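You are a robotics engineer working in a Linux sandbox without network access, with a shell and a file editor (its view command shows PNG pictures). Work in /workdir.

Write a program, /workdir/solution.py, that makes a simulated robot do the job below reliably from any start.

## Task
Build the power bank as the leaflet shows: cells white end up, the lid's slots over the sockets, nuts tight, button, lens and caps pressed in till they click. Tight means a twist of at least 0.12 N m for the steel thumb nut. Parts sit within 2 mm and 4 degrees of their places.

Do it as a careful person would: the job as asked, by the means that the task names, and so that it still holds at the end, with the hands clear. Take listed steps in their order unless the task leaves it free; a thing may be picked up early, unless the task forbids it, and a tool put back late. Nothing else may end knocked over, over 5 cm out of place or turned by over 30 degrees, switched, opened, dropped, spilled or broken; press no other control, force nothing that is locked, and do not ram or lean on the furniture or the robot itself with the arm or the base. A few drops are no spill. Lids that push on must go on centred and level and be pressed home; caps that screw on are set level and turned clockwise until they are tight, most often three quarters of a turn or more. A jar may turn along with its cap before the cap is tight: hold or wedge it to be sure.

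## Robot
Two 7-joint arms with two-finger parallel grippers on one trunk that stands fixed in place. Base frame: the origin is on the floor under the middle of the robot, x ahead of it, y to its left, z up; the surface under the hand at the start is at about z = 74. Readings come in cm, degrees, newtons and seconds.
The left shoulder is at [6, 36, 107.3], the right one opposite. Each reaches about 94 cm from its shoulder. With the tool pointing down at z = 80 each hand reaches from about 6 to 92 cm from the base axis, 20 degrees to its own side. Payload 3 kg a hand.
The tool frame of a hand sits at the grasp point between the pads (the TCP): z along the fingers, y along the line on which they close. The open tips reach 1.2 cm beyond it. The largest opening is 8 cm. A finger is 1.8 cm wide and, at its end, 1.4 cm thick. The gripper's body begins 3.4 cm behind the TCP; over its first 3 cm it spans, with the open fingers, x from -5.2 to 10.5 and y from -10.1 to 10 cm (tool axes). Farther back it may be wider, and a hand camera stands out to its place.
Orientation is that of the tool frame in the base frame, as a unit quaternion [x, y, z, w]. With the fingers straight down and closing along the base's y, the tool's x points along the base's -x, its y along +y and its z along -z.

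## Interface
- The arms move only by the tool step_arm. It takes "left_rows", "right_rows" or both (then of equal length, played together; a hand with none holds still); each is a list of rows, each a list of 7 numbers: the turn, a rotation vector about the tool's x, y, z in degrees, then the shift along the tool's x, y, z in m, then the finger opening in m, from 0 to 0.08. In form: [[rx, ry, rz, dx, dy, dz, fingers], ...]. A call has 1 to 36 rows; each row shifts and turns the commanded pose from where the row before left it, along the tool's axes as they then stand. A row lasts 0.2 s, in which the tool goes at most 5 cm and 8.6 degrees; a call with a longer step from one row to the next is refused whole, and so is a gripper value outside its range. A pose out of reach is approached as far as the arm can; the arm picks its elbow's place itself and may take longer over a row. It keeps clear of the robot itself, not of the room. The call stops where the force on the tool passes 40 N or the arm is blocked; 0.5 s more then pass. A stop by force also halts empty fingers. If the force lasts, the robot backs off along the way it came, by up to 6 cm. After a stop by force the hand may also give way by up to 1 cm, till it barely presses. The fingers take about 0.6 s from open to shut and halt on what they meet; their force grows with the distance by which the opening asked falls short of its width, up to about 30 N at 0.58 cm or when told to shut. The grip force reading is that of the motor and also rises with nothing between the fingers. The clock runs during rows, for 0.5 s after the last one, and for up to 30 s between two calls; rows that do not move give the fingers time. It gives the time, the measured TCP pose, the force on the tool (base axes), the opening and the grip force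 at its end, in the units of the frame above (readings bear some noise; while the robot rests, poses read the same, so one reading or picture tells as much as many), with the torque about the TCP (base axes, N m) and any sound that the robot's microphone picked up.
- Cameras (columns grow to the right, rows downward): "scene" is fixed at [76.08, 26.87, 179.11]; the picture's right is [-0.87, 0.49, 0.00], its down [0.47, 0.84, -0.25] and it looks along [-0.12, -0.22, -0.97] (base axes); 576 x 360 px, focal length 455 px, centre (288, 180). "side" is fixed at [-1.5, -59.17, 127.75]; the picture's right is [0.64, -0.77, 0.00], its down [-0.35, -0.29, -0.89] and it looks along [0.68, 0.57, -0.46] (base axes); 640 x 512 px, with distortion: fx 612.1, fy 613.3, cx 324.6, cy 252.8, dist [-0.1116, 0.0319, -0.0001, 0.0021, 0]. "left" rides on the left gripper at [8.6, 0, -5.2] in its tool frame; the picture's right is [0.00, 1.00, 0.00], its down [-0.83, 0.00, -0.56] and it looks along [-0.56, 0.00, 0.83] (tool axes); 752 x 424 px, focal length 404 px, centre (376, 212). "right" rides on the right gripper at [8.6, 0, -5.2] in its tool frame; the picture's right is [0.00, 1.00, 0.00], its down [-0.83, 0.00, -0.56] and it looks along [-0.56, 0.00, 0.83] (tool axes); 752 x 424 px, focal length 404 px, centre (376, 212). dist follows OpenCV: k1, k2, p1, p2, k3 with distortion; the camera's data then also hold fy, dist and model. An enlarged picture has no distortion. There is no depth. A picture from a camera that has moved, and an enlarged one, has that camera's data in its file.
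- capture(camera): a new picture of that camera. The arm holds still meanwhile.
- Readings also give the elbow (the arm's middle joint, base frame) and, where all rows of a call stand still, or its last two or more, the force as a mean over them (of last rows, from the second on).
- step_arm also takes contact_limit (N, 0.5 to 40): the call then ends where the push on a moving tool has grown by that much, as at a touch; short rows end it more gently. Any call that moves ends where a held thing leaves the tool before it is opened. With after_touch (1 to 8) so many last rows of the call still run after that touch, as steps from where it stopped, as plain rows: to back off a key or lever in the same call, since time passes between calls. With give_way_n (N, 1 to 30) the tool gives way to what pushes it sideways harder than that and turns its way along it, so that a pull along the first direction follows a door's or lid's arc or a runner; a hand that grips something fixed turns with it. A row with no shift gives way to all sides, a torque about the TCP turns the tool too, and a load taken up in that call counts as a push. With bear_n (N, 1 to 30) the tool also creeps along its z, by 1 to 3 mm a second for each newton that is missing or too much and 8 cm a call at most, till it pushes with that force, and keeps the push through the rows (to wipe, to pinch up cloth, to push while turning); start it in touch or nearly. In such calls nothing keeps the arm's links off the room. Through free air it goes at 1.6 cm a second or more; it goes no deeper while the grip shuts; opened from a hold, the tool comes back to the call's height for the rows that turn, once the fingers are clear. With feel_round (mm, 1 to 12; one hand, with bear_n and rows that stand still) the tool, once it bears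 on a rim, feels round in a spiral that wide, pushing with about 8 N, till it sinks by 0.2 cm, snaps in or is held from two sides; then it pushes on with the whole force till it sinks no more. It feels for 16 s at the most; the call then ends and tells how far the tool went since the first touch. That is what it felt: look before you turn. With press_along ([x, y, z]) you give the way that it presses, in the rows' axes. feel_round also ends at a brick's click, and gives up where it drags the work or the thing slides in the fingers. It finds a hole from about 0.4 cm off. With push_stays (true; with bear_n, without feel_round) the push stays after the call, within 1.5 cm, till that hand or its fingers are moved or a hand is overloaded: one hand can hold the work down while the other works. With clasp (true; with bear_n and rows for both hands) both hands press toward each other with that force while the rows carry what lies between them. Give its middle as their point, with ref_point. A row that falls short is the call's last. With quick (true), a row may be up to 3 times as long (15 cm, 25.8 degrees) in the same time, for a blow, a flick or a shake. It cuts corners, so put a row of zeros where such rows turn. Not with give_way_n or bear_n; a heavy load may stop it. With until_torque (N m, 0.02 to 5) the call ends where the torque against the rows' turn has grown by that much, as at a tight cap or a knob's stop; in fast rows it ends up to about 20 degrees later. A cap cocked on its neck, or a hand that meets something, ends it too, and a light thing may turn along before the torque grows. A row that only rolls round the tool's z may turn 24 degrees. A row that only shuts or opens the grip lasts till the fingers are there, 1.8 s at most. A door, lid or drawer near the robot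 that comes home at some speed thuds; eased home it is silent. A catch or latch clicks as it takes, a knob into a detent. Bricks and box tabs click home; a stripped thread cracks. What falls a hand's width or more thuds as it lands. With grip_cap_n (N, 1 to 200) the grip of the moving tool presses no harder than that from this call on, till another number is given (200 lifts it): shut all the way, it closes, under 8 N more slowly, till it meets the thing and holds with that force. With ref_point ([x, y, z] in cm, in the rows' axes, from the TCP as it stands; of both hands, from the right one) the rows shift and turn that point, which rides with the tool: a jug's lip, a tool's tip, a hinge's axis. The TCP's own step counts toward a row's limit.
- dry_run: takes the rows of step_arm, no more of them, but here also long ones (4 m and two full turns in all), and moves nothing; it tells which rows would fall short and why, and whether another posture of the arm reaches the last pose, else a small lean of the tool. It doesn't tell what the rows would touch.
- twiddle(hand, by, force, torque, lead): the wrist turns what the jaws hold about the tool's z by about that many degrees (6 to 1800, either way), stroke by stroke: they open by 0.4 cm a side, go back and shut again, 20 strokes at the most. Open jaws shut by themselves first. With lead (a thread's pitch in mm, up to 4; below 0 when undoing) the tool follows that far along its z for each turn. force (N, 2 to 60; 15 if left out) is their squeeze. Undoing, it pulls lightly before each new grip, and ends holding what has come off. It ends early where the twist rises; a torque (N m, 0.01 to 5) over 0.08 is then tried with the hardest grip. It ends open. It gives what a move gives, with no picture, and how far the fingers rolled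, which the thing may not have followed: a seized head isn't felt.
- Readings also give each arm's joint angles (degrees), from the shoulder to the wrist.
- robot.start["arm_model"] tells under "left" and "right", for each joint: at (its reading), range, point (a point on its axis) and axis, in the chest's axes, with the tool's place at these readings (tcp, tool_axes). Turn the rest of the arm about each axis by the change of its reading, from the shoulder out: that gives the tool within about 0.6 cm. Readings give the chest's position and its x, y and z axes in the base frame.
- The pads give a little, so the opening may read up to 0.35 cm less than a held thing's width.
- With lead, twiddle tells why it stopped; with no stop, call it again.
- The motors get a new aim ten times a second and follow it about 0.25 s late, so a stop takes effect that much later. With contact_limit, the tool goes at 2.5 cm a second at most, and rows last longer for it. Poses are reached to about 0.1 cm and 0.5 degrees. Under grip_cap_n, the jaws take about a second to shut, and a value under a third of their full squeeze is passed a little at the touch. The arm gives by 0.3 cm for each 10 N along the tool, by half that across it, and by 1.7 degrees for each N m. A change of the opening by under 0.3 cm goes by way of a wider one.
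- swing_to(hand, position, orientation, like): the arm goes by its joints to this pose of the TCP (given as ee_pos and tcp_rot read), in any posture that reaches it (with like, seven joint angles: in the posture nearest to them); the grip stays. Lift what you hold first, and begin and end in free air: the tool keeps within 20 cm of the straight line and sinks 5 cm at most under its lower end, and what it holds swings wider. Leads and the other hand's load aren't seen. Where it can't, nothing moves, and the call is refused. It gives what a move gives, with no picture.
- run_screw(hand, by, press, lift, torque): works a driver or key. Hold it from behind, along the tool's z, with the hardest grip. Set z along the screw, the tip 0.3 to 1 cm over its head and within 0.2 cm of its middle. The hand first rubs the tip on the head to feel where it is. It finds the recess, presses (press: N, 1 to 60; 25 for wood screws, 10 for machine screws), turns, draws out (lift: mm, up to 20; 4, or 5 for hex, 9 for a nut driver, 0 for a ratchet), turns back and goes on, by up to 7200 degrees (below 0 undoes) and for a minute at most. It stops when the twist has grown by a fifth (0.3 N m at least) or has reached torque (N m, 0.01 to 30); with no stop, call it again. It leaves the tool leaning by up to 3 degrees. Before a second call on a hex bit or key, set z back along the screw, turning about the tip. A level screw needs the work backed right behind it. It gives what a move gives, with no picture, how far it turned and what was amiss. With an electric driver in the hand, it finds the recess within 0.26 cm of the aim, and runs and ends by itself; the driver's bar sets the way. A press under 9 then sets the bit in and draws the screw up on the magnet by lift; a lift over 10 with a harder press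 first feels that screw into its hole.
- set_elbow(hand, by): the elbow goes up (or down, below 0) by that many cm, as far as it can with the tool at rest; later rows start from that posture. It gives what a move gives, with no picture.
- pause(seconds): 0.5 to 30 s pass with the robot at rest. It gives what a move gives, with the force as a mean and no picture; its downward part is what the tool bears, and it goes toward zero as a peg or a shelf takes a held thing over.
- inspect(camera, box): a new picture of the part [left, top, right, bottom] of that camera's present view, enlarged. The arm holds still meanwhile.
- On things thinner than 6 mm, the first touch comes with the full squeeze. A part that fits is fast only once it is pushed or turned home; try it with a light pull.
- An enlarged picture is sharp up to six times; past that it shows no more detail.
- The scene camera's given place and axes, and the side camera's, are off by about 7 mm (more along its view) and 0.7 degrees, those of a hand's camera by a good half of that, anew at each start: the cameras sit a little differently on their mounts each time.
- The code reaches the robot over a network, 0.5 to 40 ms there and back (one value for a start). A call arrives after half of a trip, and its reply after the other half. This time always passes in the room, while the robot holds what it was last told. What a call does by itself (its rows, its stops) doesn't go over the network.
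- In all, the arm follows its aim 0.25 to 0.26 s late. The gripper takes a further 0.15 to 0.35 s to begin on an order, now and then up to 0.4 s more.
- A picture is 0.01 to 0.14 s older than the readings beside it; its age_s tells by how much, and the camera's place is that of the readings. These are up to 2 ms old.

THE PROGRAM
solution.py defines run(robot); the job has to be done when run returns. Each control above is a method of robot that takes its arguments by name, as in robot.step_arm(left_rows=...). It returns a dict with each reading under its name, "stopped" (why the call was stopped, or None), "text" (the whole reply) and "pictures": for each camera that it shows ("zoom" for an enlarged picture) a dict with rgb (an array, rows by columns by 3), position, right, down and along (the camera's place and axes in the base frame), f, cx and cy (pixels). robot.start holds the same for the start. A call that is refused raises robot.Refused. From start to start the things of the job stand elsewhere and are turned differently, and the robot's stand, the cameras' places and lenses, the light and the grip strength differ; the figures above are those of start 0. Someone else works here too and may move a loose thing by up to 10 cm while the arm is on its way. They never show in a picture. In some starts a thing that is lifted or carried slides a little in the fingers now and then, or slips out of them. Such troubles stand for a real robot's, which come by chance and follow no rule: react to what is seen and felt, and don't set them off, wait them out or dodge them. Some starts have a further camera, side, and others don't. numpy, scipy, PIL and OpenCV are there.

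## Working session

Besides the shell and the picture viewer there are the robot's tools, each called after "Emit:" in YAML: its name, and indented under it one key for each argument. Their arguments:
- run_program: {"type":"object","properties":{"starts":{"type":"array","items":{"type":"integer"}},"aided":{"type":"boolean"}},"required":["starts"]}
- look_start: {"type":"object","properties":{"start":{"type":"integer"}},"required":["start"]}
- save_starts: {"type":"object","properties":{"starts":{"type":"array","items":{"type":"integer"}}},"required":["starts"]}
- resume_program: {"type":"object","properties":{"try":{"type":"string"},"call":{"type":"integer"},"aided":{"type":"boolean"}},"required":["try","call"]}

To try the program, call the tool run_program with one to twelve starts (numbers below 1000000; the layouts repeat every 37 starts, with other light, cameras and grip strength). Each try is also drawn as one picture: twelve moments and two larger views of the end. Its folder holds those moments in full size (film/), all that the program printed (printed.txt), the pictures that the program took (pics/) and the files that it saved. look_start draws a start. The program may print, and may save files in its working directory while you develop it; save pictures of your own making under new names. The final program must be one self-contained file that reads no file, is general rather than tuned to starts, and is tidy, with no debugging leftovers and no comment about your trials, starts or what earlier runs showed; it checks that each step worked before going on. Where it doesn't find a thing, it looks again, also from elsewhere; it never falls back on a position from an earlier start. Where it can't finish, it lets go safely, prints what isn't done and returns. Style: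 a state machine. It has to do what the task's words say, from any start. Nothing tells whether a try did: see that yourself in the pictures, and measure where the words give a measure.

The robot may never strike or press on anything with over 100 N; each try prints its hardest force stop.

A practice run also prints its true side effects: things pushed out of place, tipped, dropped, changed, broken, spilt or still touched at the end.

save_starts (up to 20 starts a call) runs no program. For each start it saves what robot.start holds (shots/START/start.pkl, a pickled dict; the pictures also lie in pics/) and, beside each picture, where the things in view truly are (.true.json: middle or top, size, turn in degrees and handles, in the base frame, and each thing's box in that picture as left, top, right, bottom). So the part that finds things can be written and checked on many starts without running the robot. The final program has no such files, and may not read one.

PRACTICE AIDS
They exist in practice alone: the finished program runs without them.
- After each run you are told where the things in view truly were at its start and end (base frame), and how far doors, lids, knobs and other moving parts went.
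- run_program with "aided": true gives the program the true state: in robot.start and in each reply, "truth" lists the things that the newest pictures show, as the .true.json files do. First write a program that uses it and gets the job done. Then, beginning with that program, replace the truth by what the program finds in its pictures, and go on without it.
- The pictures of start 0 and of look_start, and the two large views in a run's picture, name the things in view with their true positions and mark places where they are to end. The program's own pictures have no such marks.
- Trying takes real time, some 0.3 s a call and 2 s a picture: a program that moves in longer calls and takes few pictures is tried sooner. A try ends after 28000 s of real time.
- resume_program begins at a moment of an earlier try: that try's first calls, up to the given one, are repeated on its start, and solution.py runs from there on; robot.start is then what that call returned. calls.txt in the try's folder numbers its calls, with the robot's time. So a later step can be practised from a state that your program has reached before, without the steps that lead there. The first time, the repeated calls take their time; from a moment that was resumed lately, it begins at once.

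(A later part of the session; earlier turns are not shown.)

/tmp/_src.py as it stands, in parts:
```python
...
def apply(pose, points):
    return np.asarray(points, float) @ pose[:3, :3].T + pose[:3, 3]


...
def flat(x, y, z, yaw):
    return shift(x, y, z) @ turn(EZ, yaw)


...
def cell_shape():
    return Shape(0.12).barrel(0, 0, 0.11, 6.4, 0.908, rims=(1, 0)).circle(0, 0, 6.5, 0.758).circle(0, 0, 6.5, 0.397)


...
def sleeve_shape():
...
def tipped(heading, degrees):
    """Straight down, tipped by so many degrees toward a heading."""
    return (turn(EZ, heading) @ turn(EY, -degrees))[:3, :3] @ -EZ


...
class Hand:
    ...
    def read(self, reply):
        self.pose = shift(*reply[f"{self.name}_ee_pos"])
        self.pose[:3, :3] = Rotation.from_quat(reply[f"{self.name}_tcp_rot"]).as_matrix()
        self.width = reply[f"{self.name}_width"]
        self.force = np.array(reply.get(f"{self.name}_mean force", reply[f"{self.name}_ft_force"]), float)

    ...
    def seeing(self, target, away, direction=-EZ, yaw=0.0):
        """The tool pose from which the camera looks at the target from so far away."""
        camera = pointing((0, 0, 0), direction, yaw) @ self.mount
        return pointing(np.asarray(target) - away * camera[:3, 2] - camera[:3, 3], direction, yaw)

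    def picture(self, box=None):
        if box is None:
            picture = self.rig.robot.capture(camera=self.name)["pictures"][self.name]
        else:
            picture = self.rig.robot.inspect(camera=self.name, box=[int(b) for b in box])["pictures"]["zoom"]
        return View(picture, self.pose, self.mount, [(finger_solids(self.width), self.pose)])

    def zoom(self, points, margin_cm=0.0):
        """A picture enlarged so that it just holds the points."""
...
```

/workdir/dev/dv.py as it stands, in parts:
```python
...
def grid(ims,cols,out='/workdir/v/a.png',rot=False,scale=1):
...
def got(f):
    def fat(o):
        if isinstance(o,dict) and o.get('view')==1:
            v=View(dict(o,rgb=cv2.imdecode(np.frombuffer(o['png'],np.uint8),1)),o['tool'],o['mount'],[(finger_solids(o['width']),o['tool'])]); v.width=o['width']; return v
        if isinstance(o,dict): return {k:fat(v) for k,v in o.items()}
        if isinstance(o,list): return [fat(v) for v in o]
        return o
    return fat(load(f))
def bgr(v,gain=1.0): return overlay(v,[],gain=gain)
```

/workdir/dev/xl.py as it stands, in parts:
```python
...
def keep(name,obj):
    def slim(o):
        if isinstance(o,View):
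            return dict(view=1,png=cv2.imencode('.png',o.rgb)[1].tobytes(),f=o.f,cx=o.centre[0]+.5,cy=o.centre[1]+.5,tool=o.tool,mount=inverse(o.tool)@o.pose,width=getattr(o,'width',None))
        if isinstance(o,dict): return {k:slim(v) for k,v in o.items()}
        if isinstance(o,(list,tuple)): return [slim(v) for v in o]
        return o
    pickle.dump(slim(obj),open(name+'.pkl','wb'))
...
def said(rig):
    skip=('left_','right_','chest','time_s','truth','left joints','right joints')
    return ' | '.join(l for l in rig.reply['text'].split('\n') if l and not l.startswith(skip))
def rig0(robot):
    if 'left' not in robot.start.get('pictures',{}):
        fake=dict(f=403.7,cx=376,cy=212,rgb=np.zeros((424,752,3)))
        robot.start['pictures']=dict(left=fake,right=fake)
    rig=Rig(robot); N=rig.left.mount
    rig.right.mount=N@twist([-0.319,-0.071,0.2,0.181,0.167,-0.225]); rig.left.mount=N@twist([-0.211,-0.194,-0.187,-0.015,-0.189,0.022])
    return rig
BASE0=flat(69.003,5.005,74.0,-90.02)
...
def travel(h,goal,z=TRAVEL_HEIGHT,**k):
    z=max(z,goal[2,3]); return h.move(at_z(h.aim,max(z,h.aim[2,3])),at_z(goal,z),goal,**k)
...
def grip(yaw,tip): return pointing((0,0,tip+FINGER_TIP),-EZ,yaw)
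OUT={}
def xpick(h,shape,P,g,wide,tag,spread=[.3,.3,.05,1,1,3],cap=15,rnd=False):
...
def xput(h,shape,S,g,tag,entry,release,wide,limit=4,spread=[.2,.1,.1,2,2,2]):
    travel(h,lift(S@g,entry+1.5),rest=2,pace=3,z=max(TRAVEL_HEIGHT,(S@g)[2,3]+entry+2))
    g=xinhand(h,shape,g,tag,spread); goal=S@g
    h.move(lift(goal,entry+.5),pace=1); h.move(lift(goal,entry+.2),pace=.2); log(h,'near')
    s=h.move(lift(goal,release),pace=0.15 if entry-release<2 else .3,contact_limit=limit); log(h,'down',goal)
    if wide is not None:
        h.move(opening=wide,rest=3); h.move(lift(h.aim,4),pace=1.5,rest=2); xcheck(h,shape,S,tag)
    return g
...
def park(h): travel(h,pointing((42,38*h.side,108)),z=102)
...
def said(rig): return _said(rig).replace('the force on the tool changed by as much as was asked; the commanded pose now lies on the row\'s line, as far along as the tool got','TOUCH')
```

```bash
cd /workdir; cat src/d_vision.py src/e_robot.py
```

```text
# ----------------------------------------------------------------------------------------------
# Pictures, and the fitting of shapes to their edges
# ----------------------------------------------------------------------------------------------

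FAINT_EDGE = 1.5                                    # a change of colour (Lab) below this is grain
READING_SPREAD = np.array([0.008] * 3 + [0.035] * 3)    # how far a reading of the tool's pose may be off


class View:
    """A picture of a hand's camera. `mount` is the camera's pose in the tool's frame."""

    def __init__(self, picture, tool, mount, screens=()):
        self.rgb = np.ascontiguousarray(picture["rgb"])
        self.f = float(picture["f"])
        self.centre = np.array([picture["cx"], picture["cy"]], float) - 0.5
        self.size = np.array(self.rgb.shape[1::-1])
        self.tool = tool
        self.screens = list(screens)    # (shape, pose) of what stands in the way, such as the fingers
        self.set_mount(mount)

    def set_mount(self, mount):
        self.pose = self.tool @ mount
        self.eye = self.pose[:3, 3]

    @cached_property
    def lab(self):
        return cv2.cvtColor(cv2.GaussianBlur(self.rgb.astype(np.float32) / 255, (0, 0), 0.7), cv2.COLOR_RGB2Lab)

    def project(self, points):
        local = (np.asarray(points, float) - self.eye) @ self.pose[:3, :3]
        return self.centre + self.f * local[..., :2] / np.maximum(local[..., 2:], 1e-3)

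    def rays(self, pixels):
        xy = (np.asarray(pixels, float) - self.centre) / self.f
        return np.concatenate([xy, np.ones(xy.shape[:-1] + (1,))], -1) @ self.pose[:3, :3].T

    def on_level(self, pixels, z):
        rays = self.rays(pixels)
        return self.eye + rays * (z - self.eye[2]) / np.minimum(rays[..., 2:], -1e-3)

    def scale(self, point):
        """Pixels to the cm at that point."""
        return self.f / max((point - self.eye) @ self.pose[:3, 2], 1.0)

    def shows(self, points, margin=3, screens=()):
        points = np.atleast_2d(points)
        pixels = self.project(points)
        shown = ((pixels > margin) & (pixels < self.size - 1 - margin)).all(1)
        for shape, pose in [*self.screens, *screens]:
            if shown.any():
                back = inverse(pose)
                shown[shown] = ~shape.hides(apply(back, points[shown]), apply(back, self.eye), 0.04)
        return shown

    def visible_edges(self, shape, pose, screens=()):
        """The shape's edge points that this view should show, and the edges' normals in the picture."""
        eye = apply(inverse(pose), self.eye)
        points, tangents = shape.edges(eye)
        keep = shape.visible(points, tangents, eye)
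        keep[keep] = self.shows(apply(pose, points[keep]), screens=screens)
        points, tangents = points[keep], tangents[keep]
        along = self.project(apply(pose, points + 0.01 * tangents)) - self.project(apply(pose, points))
        along /= np.maximum(np.linalg.norm(along, axis=1, keepdims=True), 1e-9)
        return points, np.c_[along[:, 1], -along[:, 0]]

    def sample(self, pixels, image=None):
        pixels = np.asarray(pixels, np.float32)
        return cv2.remap(self.lab if image is None else image, pixels[..., 0], pixels[..., 1],
                         cv2.INTER_LINEAR, borderMode=cv2.BORDER_REPLICATE)

    def edge_strength(self, pixels, normals, reach):
        """The change of colour across each edge point, at every whole offset up to reach."""
        offsets = np.arange(-reach - 1, reach + 2)
        grid = pixels[:, None] + offsets[None, :, None] * normals[:, None]
        along = np.c_[-normals[:, 1], normals[:, 0]][:, None]
        profile = sum(self.sample(grid + k * along) for k in (-1.5, 0, 1.5)) / 3
        change = (profile[:, 2:] - profile[:, :-2]) * [1.0, 1.5, 1.5]
        return np.linalg.norm(change, axis=2)

    def find_edges(self, pixels, normals, reach):
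        """For each edge point: the offset of the nearest good edge along its normal, and its strength."""
        strength = self.edge_strength(pixels, normals, reach + 1)
        middle = strength[:, 1:-1]
        peaks = (middle >= strength[:, :-2]) & (middle >= strength[:, 2:])
        offsets = np.arange(-reach, reach + 1)
        worth = np.sqrt(middle) * peaks * np.exp(-0.5 * (offsets / (0.8 * reach)) ** 2)
        best, rows = worth.argmax(1), np.arange(len(pixels))
        before, top, after = (strength[rows, best + k] for k in range(3))
        fraction = 0.5 * (before - after) / np.minimum(before - 2 * top + after, -1e-6)
        return offsets[best] + np.clip(fraction, -0.5, 0.5), top * peaks[rows, best]


@dataclass
class Matches:
    """Edge points of a shape paired with the edges of one picture, in linear form."""
    misses: np.ndarray          # pixels from each picture edge to the shape's edge
    weights: np.ndarray
    by_thing: np.ndarray        # how the misses change with a twist of the shape's pose
    by_camera: np.ndarray       # and with a twist of the camera's
    scale: float


def match_edges(view, shape, pose, reach_cm, screens=()):
    points, normals = view.visible_edges(shape, pose, screens)
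    scale = view.scale(pose[:3, 3])
    if not len(points):
        return Matches(np.zeros(0), np.zeros(0), np.zeros((0, 6)), np.zeros((0, 6)), scale)
    offsets, strength = view.find_edges(view.project(apply(pose, points)), normals,
                                        int(np.clip(reach_cm * scale, 2, 60)))
    to_camera = inverse(view.pose) @ pose
    seen = apply(to_camera, points)
    slope = view.f / seen[:, 2:] * np.c_[normals, -(normals * seen[:, :2]).sum(1) / seen[:, 2]]
    own = slope @ to_camera[:3, :3]
    return Matches(-offsets, np.clip((strength - FAINT_EDGE) / (2 * FAINT_EDGE), 0, 1),
                   np.c_[own, np.radians(np.cross(points, own))],
                   -np.c_[slope, np.radians(np.cross(seen, slope))], scale)


def robust_step(matches, columns, prior_offset, prior_spread, reach_cm):
    """The change of the unknowns that best removes the misses. Each view may also be off by a reading's error."""
    size, count = len(prior_spread), len(matches)
    rows = []
    for k, (match, column) in enumerate(zip(matches, columns)):
        own = np.zeros((len(match.misses), 6 * count))
        own[:, 6 * k:6 * k + 6] = match.by_camera
        rows.append(np.c_[column, own])
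    slopes = np.vstack(rows)
    misses = np.concatenate([m.misses for m in matches])
    sure = np.concatenate([m.weights for m in matches])
    width = np.concatenate([np.full(len(m.misses), max(0.8, 0.25 * reach_cm * m.scale)) for m in matches])
    stiffness = np.r_[prior_spread, np.tile(READING_SPREAD, count)] ** -2.0
    offset = np.r_[prior_offset, np.zeros(6 * count)]
    step = np.zeros(len(offset))
    for soften in (3, 2, 1.5, 1, 1, 1):
        weights = sure / (1 + ((misses + slopes @ step) / (soften * width)) ** 2) ** 2 / (1.5 * width) ** 2
        normal = slopes.T @ (slopes * weights[:, None]) + np.diag(stiffness)
        step = np.linalg.solve(normal, -slopes.T @ (weights * misses) - stiffness * offset)
    return step[:size]


def narrowing(reach_cm, finest=0.04):
    while reach_cm > finest:
        yield reach_cm
        reach_cm *= 0.7
    yield finest


def fit_pose(views, shape, pose, spread, reach_cm, screens=(), prior=None):
    """Moves the pose till the shape's edges lie on the pictures'. `spread` is how far the prior may be off."""
    prior = pose if prior is None else prior
    for reach in narrowing(reach_cm):
        matches = [match_edges(view, shape, pose, reach, screens) for view in views]
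        pose = pose @ twist(robust_step(matches, [m.by_thing for m in matches], untwist(inverse(prior) @ pose),
                                        np.asarray(spread, float), reach))
    return pose


def support(views, shape, pose, screens=(), within_cm=0.03):
    """The share of the shape's visible edges that the pictures bear out."""
    matches = [match_edges(view, shape, pose, 2 * within_cm, screens) for view in views]
    hits = [m.weights * (np.abs(m.misses) < max(1.2, within_cm * m.scale)) for m in matches]
    return float(np.concatenate(hits).sum() / max(sum(map(len, hits)), 20))


def fit_mount(views, finger_views, shape, pose, spread, mount, reach_cm):
    """Fits a camera's mount and a shape's pose together. Finger views are (view, the fingers' shape)."""
    first_pose, first_mount = pose, mount
    for reach in narrowing(reach_cm):
        for view in [*views, *(view for view, _ in finger_views)]:
            view.set_mount(mount)
        of_shape = [match_edges(view, shape, pose, reach) for view in views]
        of_fingers = [match_edges(view, fingers, view.tool, reach / 2) for view, fingers in finger_views]
        columns = [np.c_[m.by_thing, m.by_camera] for m in of_shape]
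        columns += [np.c_[0 * m.by_thing, m.by_camera] for m in of_fingers]
        offset = np.r_[untwist(inverse(first_pose) @ pose), untwist(inverse(first_mount) @ mount)]
        step = robust_step(of_shape + of_fingers, columns, offset, np.r_[spread, [0.5] * 6], reach)
        pose, mount = pose @ twist(step[:6]), mount @ twist(step[6:])
    for view in [*views, *(view for view, _ in finger_views)]:
        view.set_mount(mount)
    return pose, mount


# ----------------------------------------------------------------------------------------------
# The robot's hands
# ----------------------------------------------------------------------------------------------

DOWN = frame((0, 0, 0), -EZ, -EX)
MAX_ROWS, MAX_OPENING = 36, 8.0
TRAVEL_HEIGHT = TABLE + 22


def leaning(direction):
    """The least turn that takes straight down to this direction."""
    return turn(np.cross(-EZ, direction), angle_between(-EZ, direction))


def pointing(origin, direction=-EZ, yaw=0.0):
    """The tool pose with the fingers along direction. At yaw 0 the camera is on the robot's side."""
    return placed(leaning(direction) @ turn(EZ, yaw) @ DOWN, origin)


def tipped(heading, degrees):
    """Straight down, tipped by so many degrees toward a heading."""
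    return (turn(EZ, heading) @ turn(EY, -degrees))[:3, :3] @ -EZ


def tool_yaw(pose):
    return yaw_of(inverse(leaning(pose[:3, 2])) @ pose @ inverse(DOWN))


def row_between(a, b, opening):
    step = untwist(inverse(a) @ b)
    return [*map(float, step[3:]), *map(float, step[:3] / 100), float(np.clip(opening, 0, MAX_OPENING)) / 100]


class Hand:
    def __init__(self, rig, name):
        self.rig, self.name = rig, name
        self.side = 1 if name == "left" else -1
        self.shoulder = np.array([6.0, 36.0 * self.side, 107.3])
        self.read(rig.robot.start)
        picture = rig.robot.start["pictures"][name]
        self.mount = twist([8.645, 0, -5.24, -26.82, -26.82, 87.1])     # the camera's design place, until calibrated
        self.lens = {key: picture[key] for key in ("f", "cx", "cy")}
        self.picture_size = np.array(picture["rgb"].shape[1::-1])
        self.aim, self.opening = self.pose, min(self.width, MAX_OPENING)

    def read(self, reply):
        self.pose = shift(*reply[f"{self.name}_ee_pos"])
        self.pose[:3, :3] = Rotation.from_quat(reply[f"{self.name}_tcp_rot"]).as_matrix()
        self.width = reply[f"{self.name}_width"]
        self.force = np.array(reply.get(f"{self.name}_mean force", reply[f"{self.name}_ft_force"]), float)

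    def heading(self, point):
        return math.degrees(math.atan2(point[1] - self.shoulder[1], point[0] - self.shoulder[0]))

    def roll(self, pose):
        """How far the wrist is rolled from the middle of its range at this pose."""
        return wrap(tool_yaw(pose) - self.heading(pose[:3, 3]) + 45 * self.side)

    def stretch(self, pose):
        """How far the wrist is from the shoulder at this pose."""
        to_flange = pose[:3, 3] - 20.8 * pose[:3, 2] - self.shoulder
        along = to_flange @ pose[:3, 2]
        return math.hypot(along, np.linalg.norm(to_flange - along * pose[:3, 2]) - 8.8)

    def line(self, start, goal, pace=4.8, degrees=8.0):
        """Poses along a straight way, with the wrist rolling inside its range."""
        yaws = [self.roll(p) + self.heading(p[:3, 3]) - 45 * self.side for p in (start, goal)]
        if abs(wrap(yaws[1] - yaws[0])) < 15:
            yaws[1] = yaws[0] + wrap(yaws[1] - yaws[0])
        leans = [untwist(leaning(p[:3, 2]))[3:] for p in (start, goal)]
        swing = abs(yaws[1] - yaws[0]) + distance(*leans)
        count = max(1, math.ceil(distance(start[:3, 3], goal[:3, 3]) / pace - 1e-6), math.ceil(swing / degrees))
        return [placed(twist([0, 0, 0, *(leans[0] + t * (leans[1] - leans[0]))])
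                       @ turn(EZ, yaws[0] + t * (yaws[1] - yaws[0])) @ DOWN,
                       start[:3, 3] + t * (goal[:3, 3] - start[:3, 3])) for t in np.arange(1, count + 1) / count]

    def way(self, *goals, **pace):
        poses = [self.aim]
        for goal in goals:
            poses += self.line(poses[-1], goal, **pace)
        return poses[1:]

    def move(self, *goals, opening=None, rest=1, pace=4.8, **options):
        """Goes through the goals and rests some rows. Returns why it was stopped, or None."""
        if opening is not None:
            self.opening = opening
        poses = self.way(*goals, pace=pace)
        return self.rig.play({self: poses + [poses[-1] if poses else self.aim] * rest}, **options)

    def can_go(self, *goals):
        poses = [self.aim, *self.way(*goals, pace=40, degrees=45)]
        rows = [row_between(a, b, self.opening) for a, b in zip(poses, poses[1:])]
        return self.rig.robot.dry_run(**{f"{self.name}_rows": rows})

    def seeing(self, target, away, direction=-EZ, yaw=0.0):
        """The tool pose from which the camera looks at the target from so far away."""
        camera = pointing((0, 0, 0), direction, yaw) @ self.mount
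        return pointing(np.asarray(target) - away * camera[:3, 2] - camera[:3, 3], direction, yaw)

    def picture(self, box=None):
        if box is None:
            picture = self.rig.robot.capture(camera=self.name)["pictures"][self.name]
        else:
            picture = self.rig.robot.inspect(camera=self.name, box=[int(b) for b in box])["pictures"]["zoom"]
        return View(picture, self.pose, self.mount, [(finger_solids(self.width), self.pose)])

    def zoom(self, points, margin_cm=0.0):
        """A picture enlarged so that it just holds the points."""
        seen = apply(inverse(self.pose @ self.mount), np.atleast_2d(points))
        pixels = [self.lens["cx"], self.lens["cy"]] + self.lens["f"] * seen[:, :2] / np.maximum(seen[:, 2:], 1)
        half = np.ptp(pixels, axis=0) / 2 + margin_cm * self.lens["f"] / max(seen[:, 2].mean(), 1)
        half = np.clip((half / self.picture_size).max(), 1 / 12, 1 / 2) * self.picture_size
        middle = np.clip((pixels.min(0) + pixels.max(0)) / 2, half, self.picture_size - half)
        return self.picture(np.r_[middle - half, middle + half])


class Rig:
    def __init__(self, robot):
        self.robot = robot
        self.reply = robot.start
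        self.left, self.right = self.hands = [Hand(self, "left"), Hand(self, "right")]

    def other(self, hand):
        return self.right if hand is self.left else self.left

    def call(self, control, **arguments):
        self.reply = getattr(self.robot, control)(**arguments)
        for hand in self.hands:
            hand.read(self.reply)
        return self.reply

    def play(self, ways, **options):
        """Plays a list of poses for one hand or for both. Returns why it was stopped, or None."""
        count = max(map(len, ways.values()))
        for first in range(0, count, MAX_ROWS):
            rows = {}
            for hand, way in ways.items():
                poses = [hand.aim] + (way + way[-1:] * (count - len(way)))[first:first + MAX_ROWS]
                rows[f"{hand.name}_rows"] = [row_between(a, b, hand.opening) for a, b in zip(poses, poses[1:])]
                hand.aim = poses[-1]
            stopped = self.call("step_arm", **rows, **options)["stopped"]
            if stopped or "bear_n" in options or "give_way_n" in options:
                for hand in ways:
                    hand.aim = hand.pose
            if stopped:
                return stopped
        return None
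```

```bash
cd /workdir; cat dev/xl.py dev/dv.py dev/mk dev/e9.py
```

```text
# ---- development helpers (not part of the solution) ----
import pickle,time
np.set_printoptions(precision=3,suppress=True,linewidth=170)
def keep(name,obj):
    def slim(o):
        if isinstance(o,View):
            return dict(view=1,png=cv2.imencode('.png',o.rgb)[1].tobytes(),f=o.f,cx=o.centre[0]+.5,cy=o.centre[1]+.5,tool=o.tool,mount=inverse(o.tool)@o.pose,width=getattr(o,'width',None))
        if isinstance(o,dict): return {k:slim(v) for k,v in o.items()}
        if isinstance(o,(list,tuple)): return [slim(v) for v in o]
        return o
    pickle.dump(slim(obj),open(name+'.pkl','wb'))
_pic=Hand.picture
def _picture(self,box=None):
    v=_pic(self,box); v.width=self.width; return v
Hand.picture=_picture
def said(rig):
    skip=('left_','right_','chest','time_s','truth','left joints','right joints')
    return ' | '.join(l for l in rig.reply['text'].split('\n') if l and not l.startswith(skip))
def rig0(robot):
    if 'left' not in robot.start.get('pictures',{}):
        fake=dict(f=403.7,cx=376,cy=212,rgb=np.zeros((424,752,3)))
        robot.start['pictures']=dict(left=fake,right=fake)
    rig=Rig(robot); N=rig.left.mount
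    rig.right.mount=N@twist([-0.319,-0.071,0.2,0.181,0.167,-0.225]); rig.left.mount=N@twist([-0.211,-0.194,-0.187,-0.015,-0.189,0.022])
    return rig
BASE0=flat(69.003,5.005,74.0,-90.02)
def lift(p,dz): return shift(0,0,dz)@p
def at_z(p,z): return placed(p,np.r_[p[:2,3],z])
def travel(h,goal,z=TRAVEL_HEIGHT,**k):
    z=max(z,goal[2,3]); return h.move(at_z(h.aim,max(z,h.aim[2,3])),at_z(goal,z),goal,**k)
def err(h,goal=None): 
    g=h.aim if goal is None else goal; return np.r_[h.pose[:3,3]-g[:3,3],untwist(h.pose@inverse(g))[3:]]
def log(h,tag,goal=None): print(tag,'z',round(h.pose[2,3]-TABLE,2),'err',err(h,goal).round(2),'F',h.force.round(1),'w',h.width,'gf',h.rig.reply[h.name+'_gripper_force'],'t',h.rig.reply['time_s'],said(h.rig))
def grip(yaw,tip): return pointing((0,0,tip+FINGER_TIP),-EZ,yaw)
OUT={}
def xpick(h,shape,P,g,wide,tag,spread=[.3,.3,.05,1,1,3],cap=15,rnd=False):
    travel(h,lift(P@g,5),opening=wide,rest=2)
    v=h.zoom(apply(P,shape.skin),.6); Q=fit_pose([v],shape,P,spread,.3); print(tag,'found',untwist(inverse(P)@Q),support([v],shape,Q)); OUT[tag+'_pre']=v
    P=placed(P,Q[:3,3]) if rnd else Q
    goal=P@g
    h.move(lift(goal,.8),pace=2); s=h.move(goal,pace=.4,contact_limit=5); log(h,'at')
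    h.move(opening=0,rest=1,grip_cap_n=cap); log(h,'shut')
    g=inverse(P)@h.pose; g[1,3]=0 if abs(g[1,1])>.9 else g[1,3]
    h.move(lift(h.aim,2),pace=1); 
    return g
def xinhand(h,shape,g,tag,spread=[.2,.1,.1,2,2,2]):
    P=h.pose@inverse(g); v=h.zoom(apply(P,shape.skin),.4); OUT[tag+'_in']=v
    Q=fit_pose([v],shape,P,spread,.2); print(tag,'in hand',untwist(inverse(P)@Q),support([v],shape,Q)); OUT[tag+'_inpose']=Q
    return inverse(Q)@h.pose
def xput(h,shape,S,g,tag,entry,release,wide,limit=4,spread=[.2,.1,.1,2,2,2]):
    travel(h,lift(S@g,entry+1.5),rest=2,pace=3,z=max(TRAVEL_HEIGHT,(S@g)[2,3]+entry+2))
    g=xinhand(h,shape,g,tag,spread); goal=S@g
    h.move(lift(goal,entry+.5),pace=1); h.move(lift(goal,entry+.2),pace=.2); log(h,'near')
    s=h.move(lift(goal,release),pace=0.15 if entry-release<2 else .3,contact_limit=limit); log(h,'down',goal)
    if wide is not None:
        h.move(opening=wide,rest=3); h.move(lift(h.aim,4),pace=1.5,rest=2); xcheck(h,shape,S,tag)
    return g
def xcheck(h,shape,S,tag):
    v=h.zoom(apply(S,shape.skin),.6); OUT[tag+'_seat']=v
    Q=fit_pose([v],shape,S,[.15,.15,.3,1,1,1],.3); print(tag,'seated',untwist(inverse(S)@Q),support([v],shape,Q))
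def park(h): travel(h,pointing((42,38*h.side,108)),z=102)
_said=said
def said(rig): return _said(rig).replace('the force on the tool changed by as much as was asked; the commanded pose now lies on the row\'s line, as far along as the tool got','TOUCH')
import glob,pickle,sys,os,time,json
_src=''.join(open(f).read() for f in sorted(glob.glob('/workdir/src/*.py')))
open('/tmp/_src.py','w').write(_src)
exec(compile(_src,'/tmp/_src.py','exec'))
np.set_printoptions(precision=3,suppress=True,linewidth=160)
def load(f): return pickle.load(open(f,'rb'))
def toolof(r,h):
    T=shift(*r[h+'_ee_pos']); T[:3,:3]=Rotation.from_quat(r[h+'_tcp_rot']).as_matrix(); return T
NOM=twist([8.645,0,-5.24,-26.82,-26.82,87.1])
def oldview(f,m=None):
    p=load(f); g=frame(p['position'],p['along'],p['right'])
    return View(p,g@inverse(NOM),NOM if m is None else NOM@twist(m))
def overlay(view,items,scale=1,gain=1.0,own=True):
    im=np.clip(255*(view.rgb[:,:,::-1]/255.)**(1/gain),0,255).astype(np.uint8)
    im=cv2.resize(im,None,fx=scale,fy=scale,interpolation=cv2.INTER_CUBIC)
    for k,(shape,pose) in enumerate(items):
        others=[it for j,it in enumerate(items) if j!=k] if own else []
        pts,n=view.visible_edges(shape,pose,others)
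        for p in view.project(apply(pose,pts)):
            q=((p+0.5)*scale-0.5)*16
            cv2.circle(im,(int(q[0]),int(q[1])),14,[(0,255,255),(255,0,255),(255,255,0)][k%3],-1,cv2.LINE_AA,4)
    return im
def grid(ims,cols,out='/workdir/v/a.png',rot=False,scale=1):
    ims=list(ims)
    if rot: ims=[i[::-1,::-1] for i in ims]
    h=max(i.shape[0] for i in ims); w=max(i.shape[1] for i in ims)
    ims=[np.pad(i,((0,h-i.shape[0]),(0,w-i.shape[1]),(0,0))) for i in ims]
    while len(ims)%cols: ims.append(np.zeros_like(ims[0]))
    im=np.vstack([np.hstack(ims[i:i+cols]) for i in range(0,len(ims),cols)])
    if scale!=1: im=cv2.resize(im,None,fx=scale,fy=scale,interpolation=cv2.INTER_AREA)
    cv2.imwrite(out,im)
def label(im,t,org=(4,14)):
    im=np.ascontiguousarray(im); cv2.putText(im,str(t),org,0,0.5,(0,0,0),3); cv2.putText(im,str(t),org,0,0.5,(0,255,255),1); return im
def dimfit(groups,p0,reaches,fixed=(),sig=0.15):
    """groups: list of (views, build(p)->(shape,pose), screens). Fits the numbers in p on edges."""
    names=[k for k in p0 if k not in fixed]; p=dict(p0)
    for reach in reaches:
        ms=[];cols=[]
        for views,build,screens in groups:
            shape,pose=build(p)
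            alt=[build({**p,k:p[k]+1e-4}) for k in names]
            for v in views:
                eye=apply(inverse(pose),v.eye); P,T=shape.edges(eye)
                keep=shape.visible(P,T,eye); keep[keep]=v.shows(apply(pose,P[keep]),screens=screens)
                pts,n=v.visible_edges(shape,pose,screens); m=match_edges(v,shape,pose,reach,screens)
                base=(v.project(apply(pose,P[keep]))*n).sum(1); J=[]
                for s,po in alt:
                    Q,_=s.edges(apply(inverse(po),v.eye))
                    J.append(((v.project(apply(po,Q[keep]))*n).sum(1)-base)/1e-4 if len(Q)==len(P) else 0*base)
                ms.append(m); cols.append(np.array(J).T.reshape(len(base),len(names)))
        sp=np.array([2. if k.rstrip('0123456789') in('x','y','z','yaw','tx','ty') else sig for k in names])
        st=robust_step(ms,cols,np.zeros(len(names)),sp,reach)
        for k,d in zip(names,st): p[k]+=float(d)
    print('median px',[round(float(np.median(np.abs(m.misses[m.weights>.5]))),2) for m in ms if (m.weights>.5).any()][:16]); print({k:round(v,3) for k,v in p.items() if k in names})
    return p
def got(f):
    def fat(o):
        if isinstance(o,dict) and o.get('view')==1:
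            v=View(dict(o,rgb=cv2.imdecode(np.frombuffer(o['png'],np.uint8),1)),o['tool'],o['mount'],[(finger_solids(o['width']),o['tool'])]); v.width=o['width']; return v
        if isinstance(o,dict): return {k:fat(v) for k,v in o.items()}
        if isinstance(o,list): return [fat(v) for v in o]
        return o
    return fat(load(f))
def bgr(v,gain=1.0): return overlay(v,[],gain=gain)
#!/bin/bash
cd /workdir; cat src/*.py dev/xl.py "$@" > solution.py; python3 -m py_compile solution.py && wc -l solution.py
def run(robot):
    rig=rig0(robot); h=rig.left
    cell=cell_shape()
    C=[(55.1,13.3,74.4),(51.1,18.5,74.4),(50.4,14.1,74.4),(49.6,9.8,74.4)]
    for k,(c,X) in enumerate(zip(C,(-3.15,3.15,-1.05,1.05))):
        g=xpick(h,cell,flat(*c,0),grip(0,6.5-1.15),3.2,f'c{k}',rnd=True,cap=20)
        xput(h,cell,BASE0@flat(X,-1.65,1.1,90),g,f'c{k}',1.5,1.25,2.6,spread=[.2,.1,.1,2,2,.01])
    park(h); h=rig.right
    ch=charger_shape(); P=flat(76.303,-11.981,80.44,-89.92)@turn(EX,-3.2)@shift(0,0,-6)
    g=xpick(h,ch,P,grip(180,6-0.8),1.5,'ch')
    xput(h,ch,BASE0@shift(0,0,1.1),g,'ch',2.2,7.6+.08+.8-7.1,1.2)
    bar=bar_shape()
    g=xpick(h,bar,flat(60.695,-37.88,74,8.18),grip(0,.12),3.6,'b0')
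    travel(h,pointing((52,-8,104),EY,90),pace=3); log(h,'show')
    l=rig.left; c=apply(h.pose@inverse(g),(0,0,0))
    for k,(d,yaw) in enumerate((((0,-.83,-.56),-90),((.5,-.8,-.3),-90))):
        l.move(l.seeing(c,19,unit(d),yaw),rest=2); log(l,'l'); OUT[f'under{k}']=l.zoom(apply(h.pose@inverse(g),bar.skin),.4); OUT[f'underp{k}']=h.pose@inverse(g)
    park(l)
    h.move(pointing((55,-10,100),-EZ,90),pace=3)
    g=xput(h,bar,BASE0@flat(0,1.65,7.2,180),g,'b0',.6,.5,None)
    h.move(lift(h.aim,-.2),pace=.1,contact_limit=3); log(h,'more')
    h.move(opening=2.9,rest=3); h.move(lift(h.aim,4),pace=1.5,rest=2); xcheck(h,bar,BASE0@flat(0,1.65,7.2,180),'b0')
    keep('out',OUT)
```

```bash
cd /workdir; cat runs/019_start0/printed.txt | cut -c1-220; tail -5 runs/019_start0/calls.txt; cat > dev/t11.py <<'E'
exec(open('/workdir/dev/dv.py').read())
o=got('/workdir/runs/019_start0/out.pkl'); print(o.keys())
grid([bgr(o[k],1.4) for k in ('under0','under1','c2_pre','c2_in')],2)
E
python3 dev/t11.py
```

```text
c0 found [-0.054  0.012 -0.005 -0.001  0.225 -0.   ] 0.8204179524314387
at z 7.01 err [-0.06  0.05  0.06  0.    0.    0.  ] F [0.6 0.2 0.7] w 3.24 gf 0.0 t 94.9 
shut z 7.02 err [-0.06  0.05  0.07  0.    0.   -0.11] F [-0.2 -0.4 -0.2] w 1.74 gf 17.4 t 96.4 
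c0 in hand [ 0.033 -0.051  0.007 -0.46   0.095 -0.   ] 0.9985721886381651
near z 9.39 err [ 0.03  0.05 -0.03 -0.12 -0.13  0.02] F [-0.1  0.1  0. ] w 1.74 gf 17.9 t 103.6 
down z 9.05 err [ 0.06  0.02  1.33 -0.12 -0.02  0.02] F [-1.4 -0.4  1.1] w 1.74 gf 17.4 t 104.9 
c0 seated [-0.155  0.003  0.062 -0.054  0.551 -0.   ] 0.8842105263157894
c1 found [-0.034 -0.033 -0.018 -0.022  0.377 -0.   ] 0.8104424867877709
at z 6.92 err [ 0.02  0.08 -0.01  0.    0.23 -0.11] F [ 0.9 -0.9 -0.1] w 3.26 gf 0.0 t 113.2 
shut z 6.93 err [ 0.02  0.09 -0.    0.    0.23 -0.11] F [ 0.   0.1 -0. ] w 1.73 gf 17.6 t 114.9 
c1 in hand [-0.001 -0.085  0.018 -0.845  0.188 -0.   ] 1.0
near z 9.23 err [ 0.05 -0.   -0.1   0.07 -0.27  0.02] F [-0.4 -0.1 -0.1] w 1.73 gf 17.6 t 122.6 
down z 8.83 err [ 0.02  0.08  1.2  -0.04 -0.16  0.02] F [-0.1 -1.  -0.2] w 1.73 gf 18.0 t 123.9 
c1 seated [-0.095  0.01   0.055 -0.079  0.717  0.   ] 0.8795000084669591
c2 found [-0.108  0.042 -0.002 -0.024  0.465  0.   ] 0.8266674569346878
at z 6.98 err [-0.    0.12  0.03 -0.11  0.23 -0.23] F [0.5 0.6 0.1] w 3.24 gf 0.0 t 132.4 
shut z 6.97 err [-0.01  0.12  0.02 -0.11  0.23 -0.23] F [ 0.1 -0.2 -0.1] w 1.74 gf 17.9 t 133.9 
c2 in hand [ 0.148 -0.019 -0.003 -0.402  0.888  0.   ] 0.5356615683478426
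near z 9.39 err [ 0.01  0.01  0.02  0.05 -0.14  0.02] F [-0.1  0.5  1.3] w 0.04 gf 0.1 t 142.4 
down z 8.88 err [ 0.02  0.01  1.21  0.05 -0.03  0.02] F [-0.1  0.3 -1.3] w 0.04 gf 0.1 t 143.7 
c2 seated [ 0.061  0.019 -0.161 -0.27   0.376 -0.   ] 0.31670983448677203
c3 found [-0.059 -0.005  0.012 -0.041  0.389 -0.   ] 0.8312982906622525
at z 6.94 err [ 0.04  0.06 -0.02 -0.11  0.   -0.11] F [ 0.2 -0.4  0.2] w 3.22 gf 0.0 t 152.0 
shut z 6.94 err [ 0.04  0.05 -0.02 -0.11  0.   -0.11] F [ 0.1 -0.2  0.1] w 1.71 gf 18.1 t 153.5 
c3 in hand [ 0.005 -0.039  0.013 -0.343 -0.143  0.   ] 0.9935483870967742
near z 9.25 err [-0.02  0.12 -0.07 -0.34 -0.14  0.02] F [ 0.1 -0.2 -0.5] w 1.71 gf 17.5 t 161.0 
down z 8.82 err [-0.04  0.07  1.2  -0.34 -0.14  0.02] F [ 0.1  0.8 -1.5] w 1.71 gf 17.5 t 162.3 
c3 seated [-0.15   0.018  0.104  0.059  0.697 -0.   ] 0.8912822674574754
ch found [ 0.15   0.002  0.01  -0.326 -0.487 -0.164] 0.9427291876993784
at z 6.9 err [ 0.02  0.08  0.05  0.01 -0.12  0.07] F [ 0.7 -0.2  0.5] w 1.52 gf 0.1 t 176.9 
shut z 6.9 err [ 0.02  0.09  0.05  0.01 -0.12  0.07] F [-0.2 -0.  -0.2] w 0.08 gf 27.7 t 178.2 
ch in hand [-0.046  0.067  0.009  0.284  0.371 -0.835] 0.5871965793815256
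near z 9.89 err [ 0.    0.1  -0.06 -0.2  -0.08  0.09] F [ 0.3 -0.2 -0.3] w 0.11 gf 14.7 t 186.3 
down z 8.87 err [-0.03 -0.02  1.32 -0.2  -0.08  0.01] F [ 0.1 -0.8  0.1] w 0.11 gf 14.8 t 188.4 
ch seated [-0.099  0.045 -0.062  0.153 -0.25   3.133] 0.652350867162606
b0 found [-0.004  0.013  0.013 -0.447 -0.058  0.122] 1.0
at z 1.39 err [ 0.07 -0.13  0.06  0.21 -0.01 -0.04] F [ 0.3 -0.1 -0.3] w 3.6 gf 0.1 t 198.2 
shut z 1.3 err [ 0.05 -0.1  -0.03 -0.14  0.08 -0.04] F [-0.  -0.1  0.1] w 2.18 gf 13.9 t 199.8 
show z 30.03 err [ 0.16  0.01  0.03 -0.17 -0.06 -0.06] F [0.1 0.4 0.1] w 2.18 gf 14.6 t 208.0 
l z 34.29 err [ 0.1   0.22 -0.05  0.   -0.03  0.29] F [ 0.1 -0.2  0.1] w 2.65 gf 0.1 t 212.7 
l z 31.86 err [ 0.08  0.07  0.01  0.07 -0.22  0.06] F [-0.1 -0.1 -0.2] w 2.65 gf 0.0 t 214.7 
b0 in hand [ 0.038 -0.013 -0.184 -0.991 -0.077 -0.088] 0.8718831014390083
near z 9.51 err [ 0.02 -0.03  0.04 -0.15 -0.22 -0.03] F [ 0.4 -0.2 -0.4] w 2.18 gf 13.7 t 228.7 
down z 9.24 err [-0.02 -0.06  0.57 -0.15 -0.22 -0.03] F [ 0.7 -0.2 -0.3] w 2.18 gf 14.4 t 229.8 
more z 9.09 err [-0.02 -0.08  0.12 -0.15 -0.22 -0.03] F [-0.4  0.2  0.3] w 2.18 gf 14.2 t 231.0 
b0 seated [ 0.001 -0.006 -0.153  0.263  0.287  0.377] 0.9706744868035191
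153 229.8 s step_arm
154 231.0 s step_arm
155 232.5 s step_arm
156 234.0 s step_arm
157 234.0 s inspect
dict_keys(['c0_pre', 'c0_in', 'c0_inpose', 'c0_seat', 'c1_pre', 'c1_in', 'c1_inpose', 'c1_seat', 'c2_pre', 'c2_in', 'c2_inpose', 'c2_seat', 'c3_pre', 'c3_in', 'c3_inpose', 'c3_seat', 'ch_pre', 'ch_in', 'ch_inpose', 'ch_seat', 'b0_pre', 'under0', 'underp0', 'under1', 'underp1', 'b0_in', 'b0_inpose', 'b0_seat'])
```

View /workdir/v/a.png

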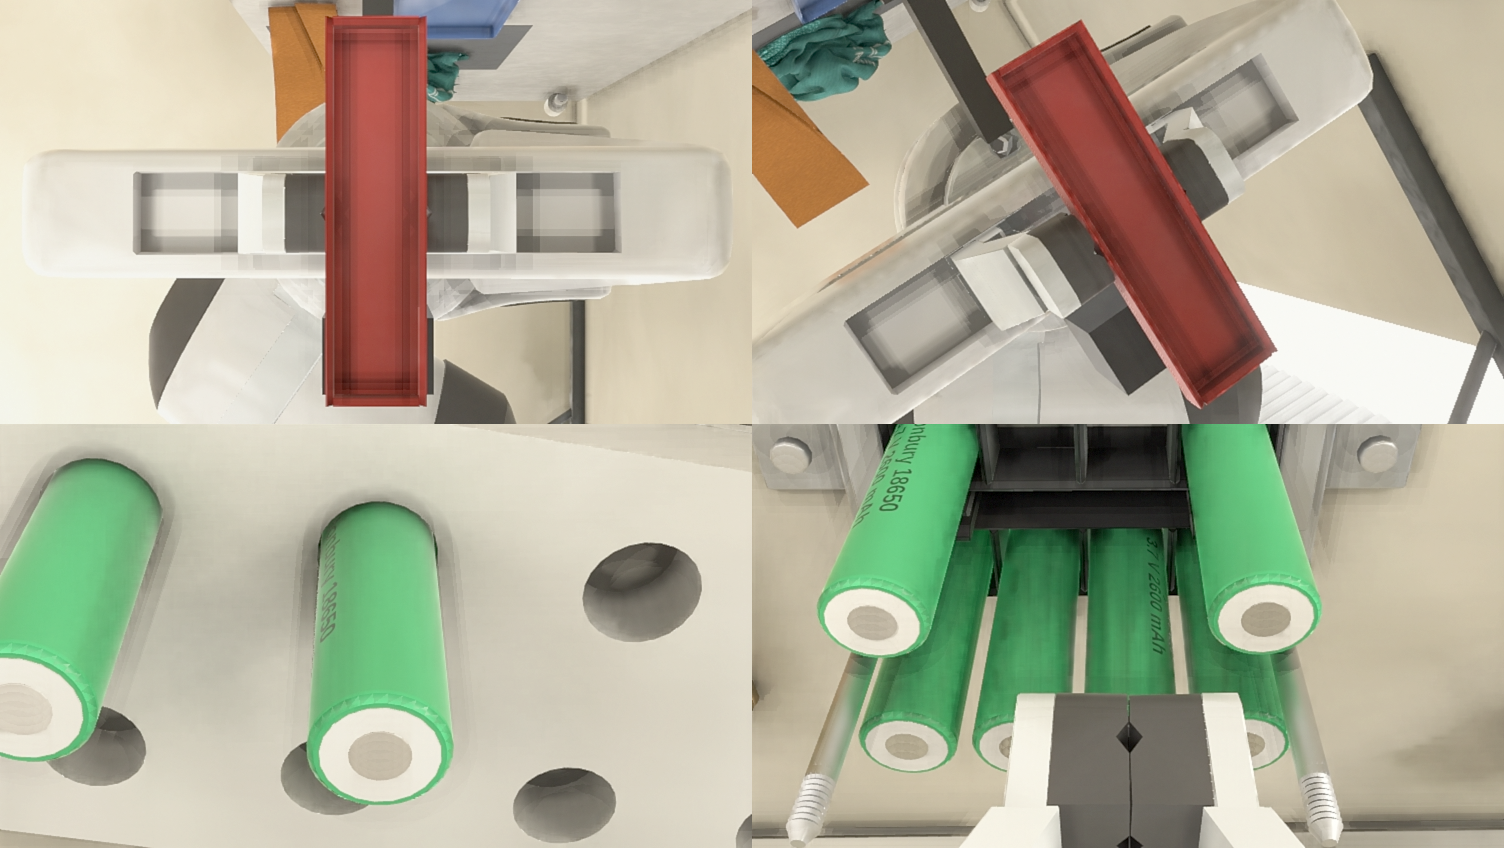

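View /workdir/start0/pics/000_scene.png

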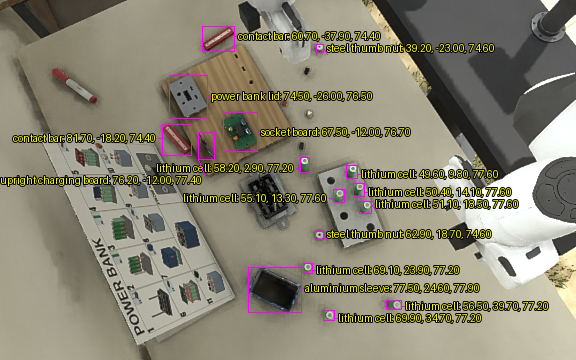

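```bash
cd /workdir; cat > dev/e12.py <<'E'
def run(robot):
    rig=rig0(robot); park(rig.right); h=rig.left
    cell=cell_shape()
    g=xpick(h,cell,flat(50.4,14.1,74.4,0),grip(0,6.5-1.15),3.2,'c2',rnd=True,cap=30)
    print(said(rig))
    xput(h,cell,BASE0@flat(-1.05,-1.65,1.1,90),g,'c2',1.5,1.25,2.6,spread=[.2,.1,.1,2,2,.01])
    # sleeve views
    for k,(hd,t,yaw) in enumerate(((0,0,0),(0,25,0),(90,0,-90),(0,34,180))):
        travel(h,h.seeing((77.5,24.6,79),26,tipped(hd,t),yaw),rest=2,z=100); OUT[f'sl{k}']=h.zoom(apply(flat(77.5,24.6,74,-53),sleeve_shape().skin),.6)
    park(h); h=rig.right
    travel(h,h.seeing((79,-18,75),28,tipped(0,25),0),rest=2); OUT['bar']=h.picture()
    keep('out',OUT)
E
dev/mk dev/e12.py
```

```text
703 solution.py
```

Emit:
resume_program:
  try: "runs/019_start0"
  call: 156
  aided: true

```text
start 0: the program ran to its end; ended at 279 s after 26 calls; force stops 0; side effects: none; picture: runs/020_start0/film.png
truly, at the start (base frame, cm): lithium cell middle [56.5, 39.7, 77.2], turned 61.0 degrees; lithium cell middle [51.1, 18.5, 77.6], turned -53.0 degrees; lithium cell middle [50.4, 14.1, 77.6], turned -6.0 degrees; lithium cell middle [49.6, 9.8, 77.6], turned 41.0 degrees; lithium cell middle [69.9, 34.7, 77.2], turned 99.0 degrees; lithium cell middle [69.1, 23.9, 77.2], turned -16.0 degrees; lithium cell middle [55.1, 13.3, 77.6], turned -178.0 degrees; lithium cell middle [58.2, 2.9, 77.2], turned -129.0 degrees; upright charging board middle [76.2, -12.0, 77.4], turned -90.0 degrees; contact bar middle [60.7, -37.9, 74.4], turned 8.0 degrees; contact bar middle [81.7, -18.2, 74.4], turned 103.0 degrees; socket board middle [67.5, -12.0, 76.7], turned -90.0 degrees; aluminium sleeve middle [77.5,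 24.6, 77.9], turned -53.0 degrees; power bank lid middle [74.5, -26.0, 76.5], turned -90.0 degrees; steel thumb nut middle [62.9, 18.7, 74.6], turned 131.0 degrees; steel thumb nut middle [39.2, -23.0, 74.6], turned -148.0 degrees
truly, at the end (base frame, cm): lithium cell middle [70.7, 4.0, 78.3], turned 56.0 degrees; lithium cell middle [67.4, 1.9, 78.3], turned -53.0 degrees; lithium cell middle [67.4, 6.1, 78.3], turned -6.0 degrees; lithium cell middle [67.4, 4.0, 78.3], turned 41.0 degrees; lithium cell middle [70.6, 8.1, 78.3], turned 99.0 degrees; lithium cell middle [70.7, 1.9, 78.3], turned -14.0 degrees; lithium cell middle [67.3, 8.2, 78.3], turned -177.0 degrees; lithium cell middle [70.7, 6.1, 78.3], turned -129.0 degrees; upright charging board middle [69.0, 5.0, 78.1], turned -90.0 degrees; contact bar middle [70.7, 5.0, 81.4], turned 90.0 degrees; contact bar middle [81.7, -18.2, 74.4], turned 103.0 degrees; socket board middle [67.5, -12.0, 76.7], turned -90.0 degrees; aluminium sleeve middle [77.5, 24.6, 77.9], turned -53.0 degrees; power bank lid middle [74.5, -26.0, 76.5], turned -90.0 degrees; steel thumb nut middle [62.9, 18.7, 74.6], turned 131.0 degrees; steel thumb nut middle [39.2, -23.0, 74.6], turned -148.0 degrees
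c2 found [ 0.04  -0.013  0.006 -0.206  0.166 -0.   ] 0.09975364050711831
at z 6.99 err [-0.1  -0.06  0.03  0.    0.   -0.11] F [0.2 0.8 1.1] w 3.23 gf 0.1 t 241.9 
shut z 6.99 err [-0.1  -0.06  0.03  0.    0.   -0.11] F [-0.2 -0.3  0. ] w 0.01 gf 21.2 t 243.0 

c2 in hand [-0.161  0.078 -0.006  0.043 -0.178  0.   ] 0.711664830251653
near z 9.52 err [-0.05 -0.01  0.13  0.04 -0.18  0.02] F [-0.2 -0.3  0.2] w 0.01 gf 21.7 t 250.5 
down z 9.03 err [-0.07 -0.01  1.34  0.04 -0.18  0.02] F [-0.3 -1.   0.3] w 0.01 gf 20.7 t 251.8 
c2 seated [-0.169  0.018  0.081 -0.081  0.769  0.   ] 0.8534045599452414
```

```bash
cd /workdir; cat > dev/t11.py <<'E'
exec(open('/workdir/dev/dv.py').read())
o=got('/workdir/runs/020_start0/out.pkl'); print(o.keys())
grid([bgr(o[k],1.4) for k in ('sl0','sl1','sl2','sl3','bar','c2_seat')],2)
E
python3 dev/t11.py; tail -3 runs/020_start0/calls.txt
```

```text
dict_keys(['c2_pre', 'c2_in', 'c2_inpose', 'c2_seat', 'sl0', 'sl1', 'sl2', 'sl3', 'bar'])
180 276.0 s step_arm
181 278.9 s step_arm
182 278.9 s capture
```

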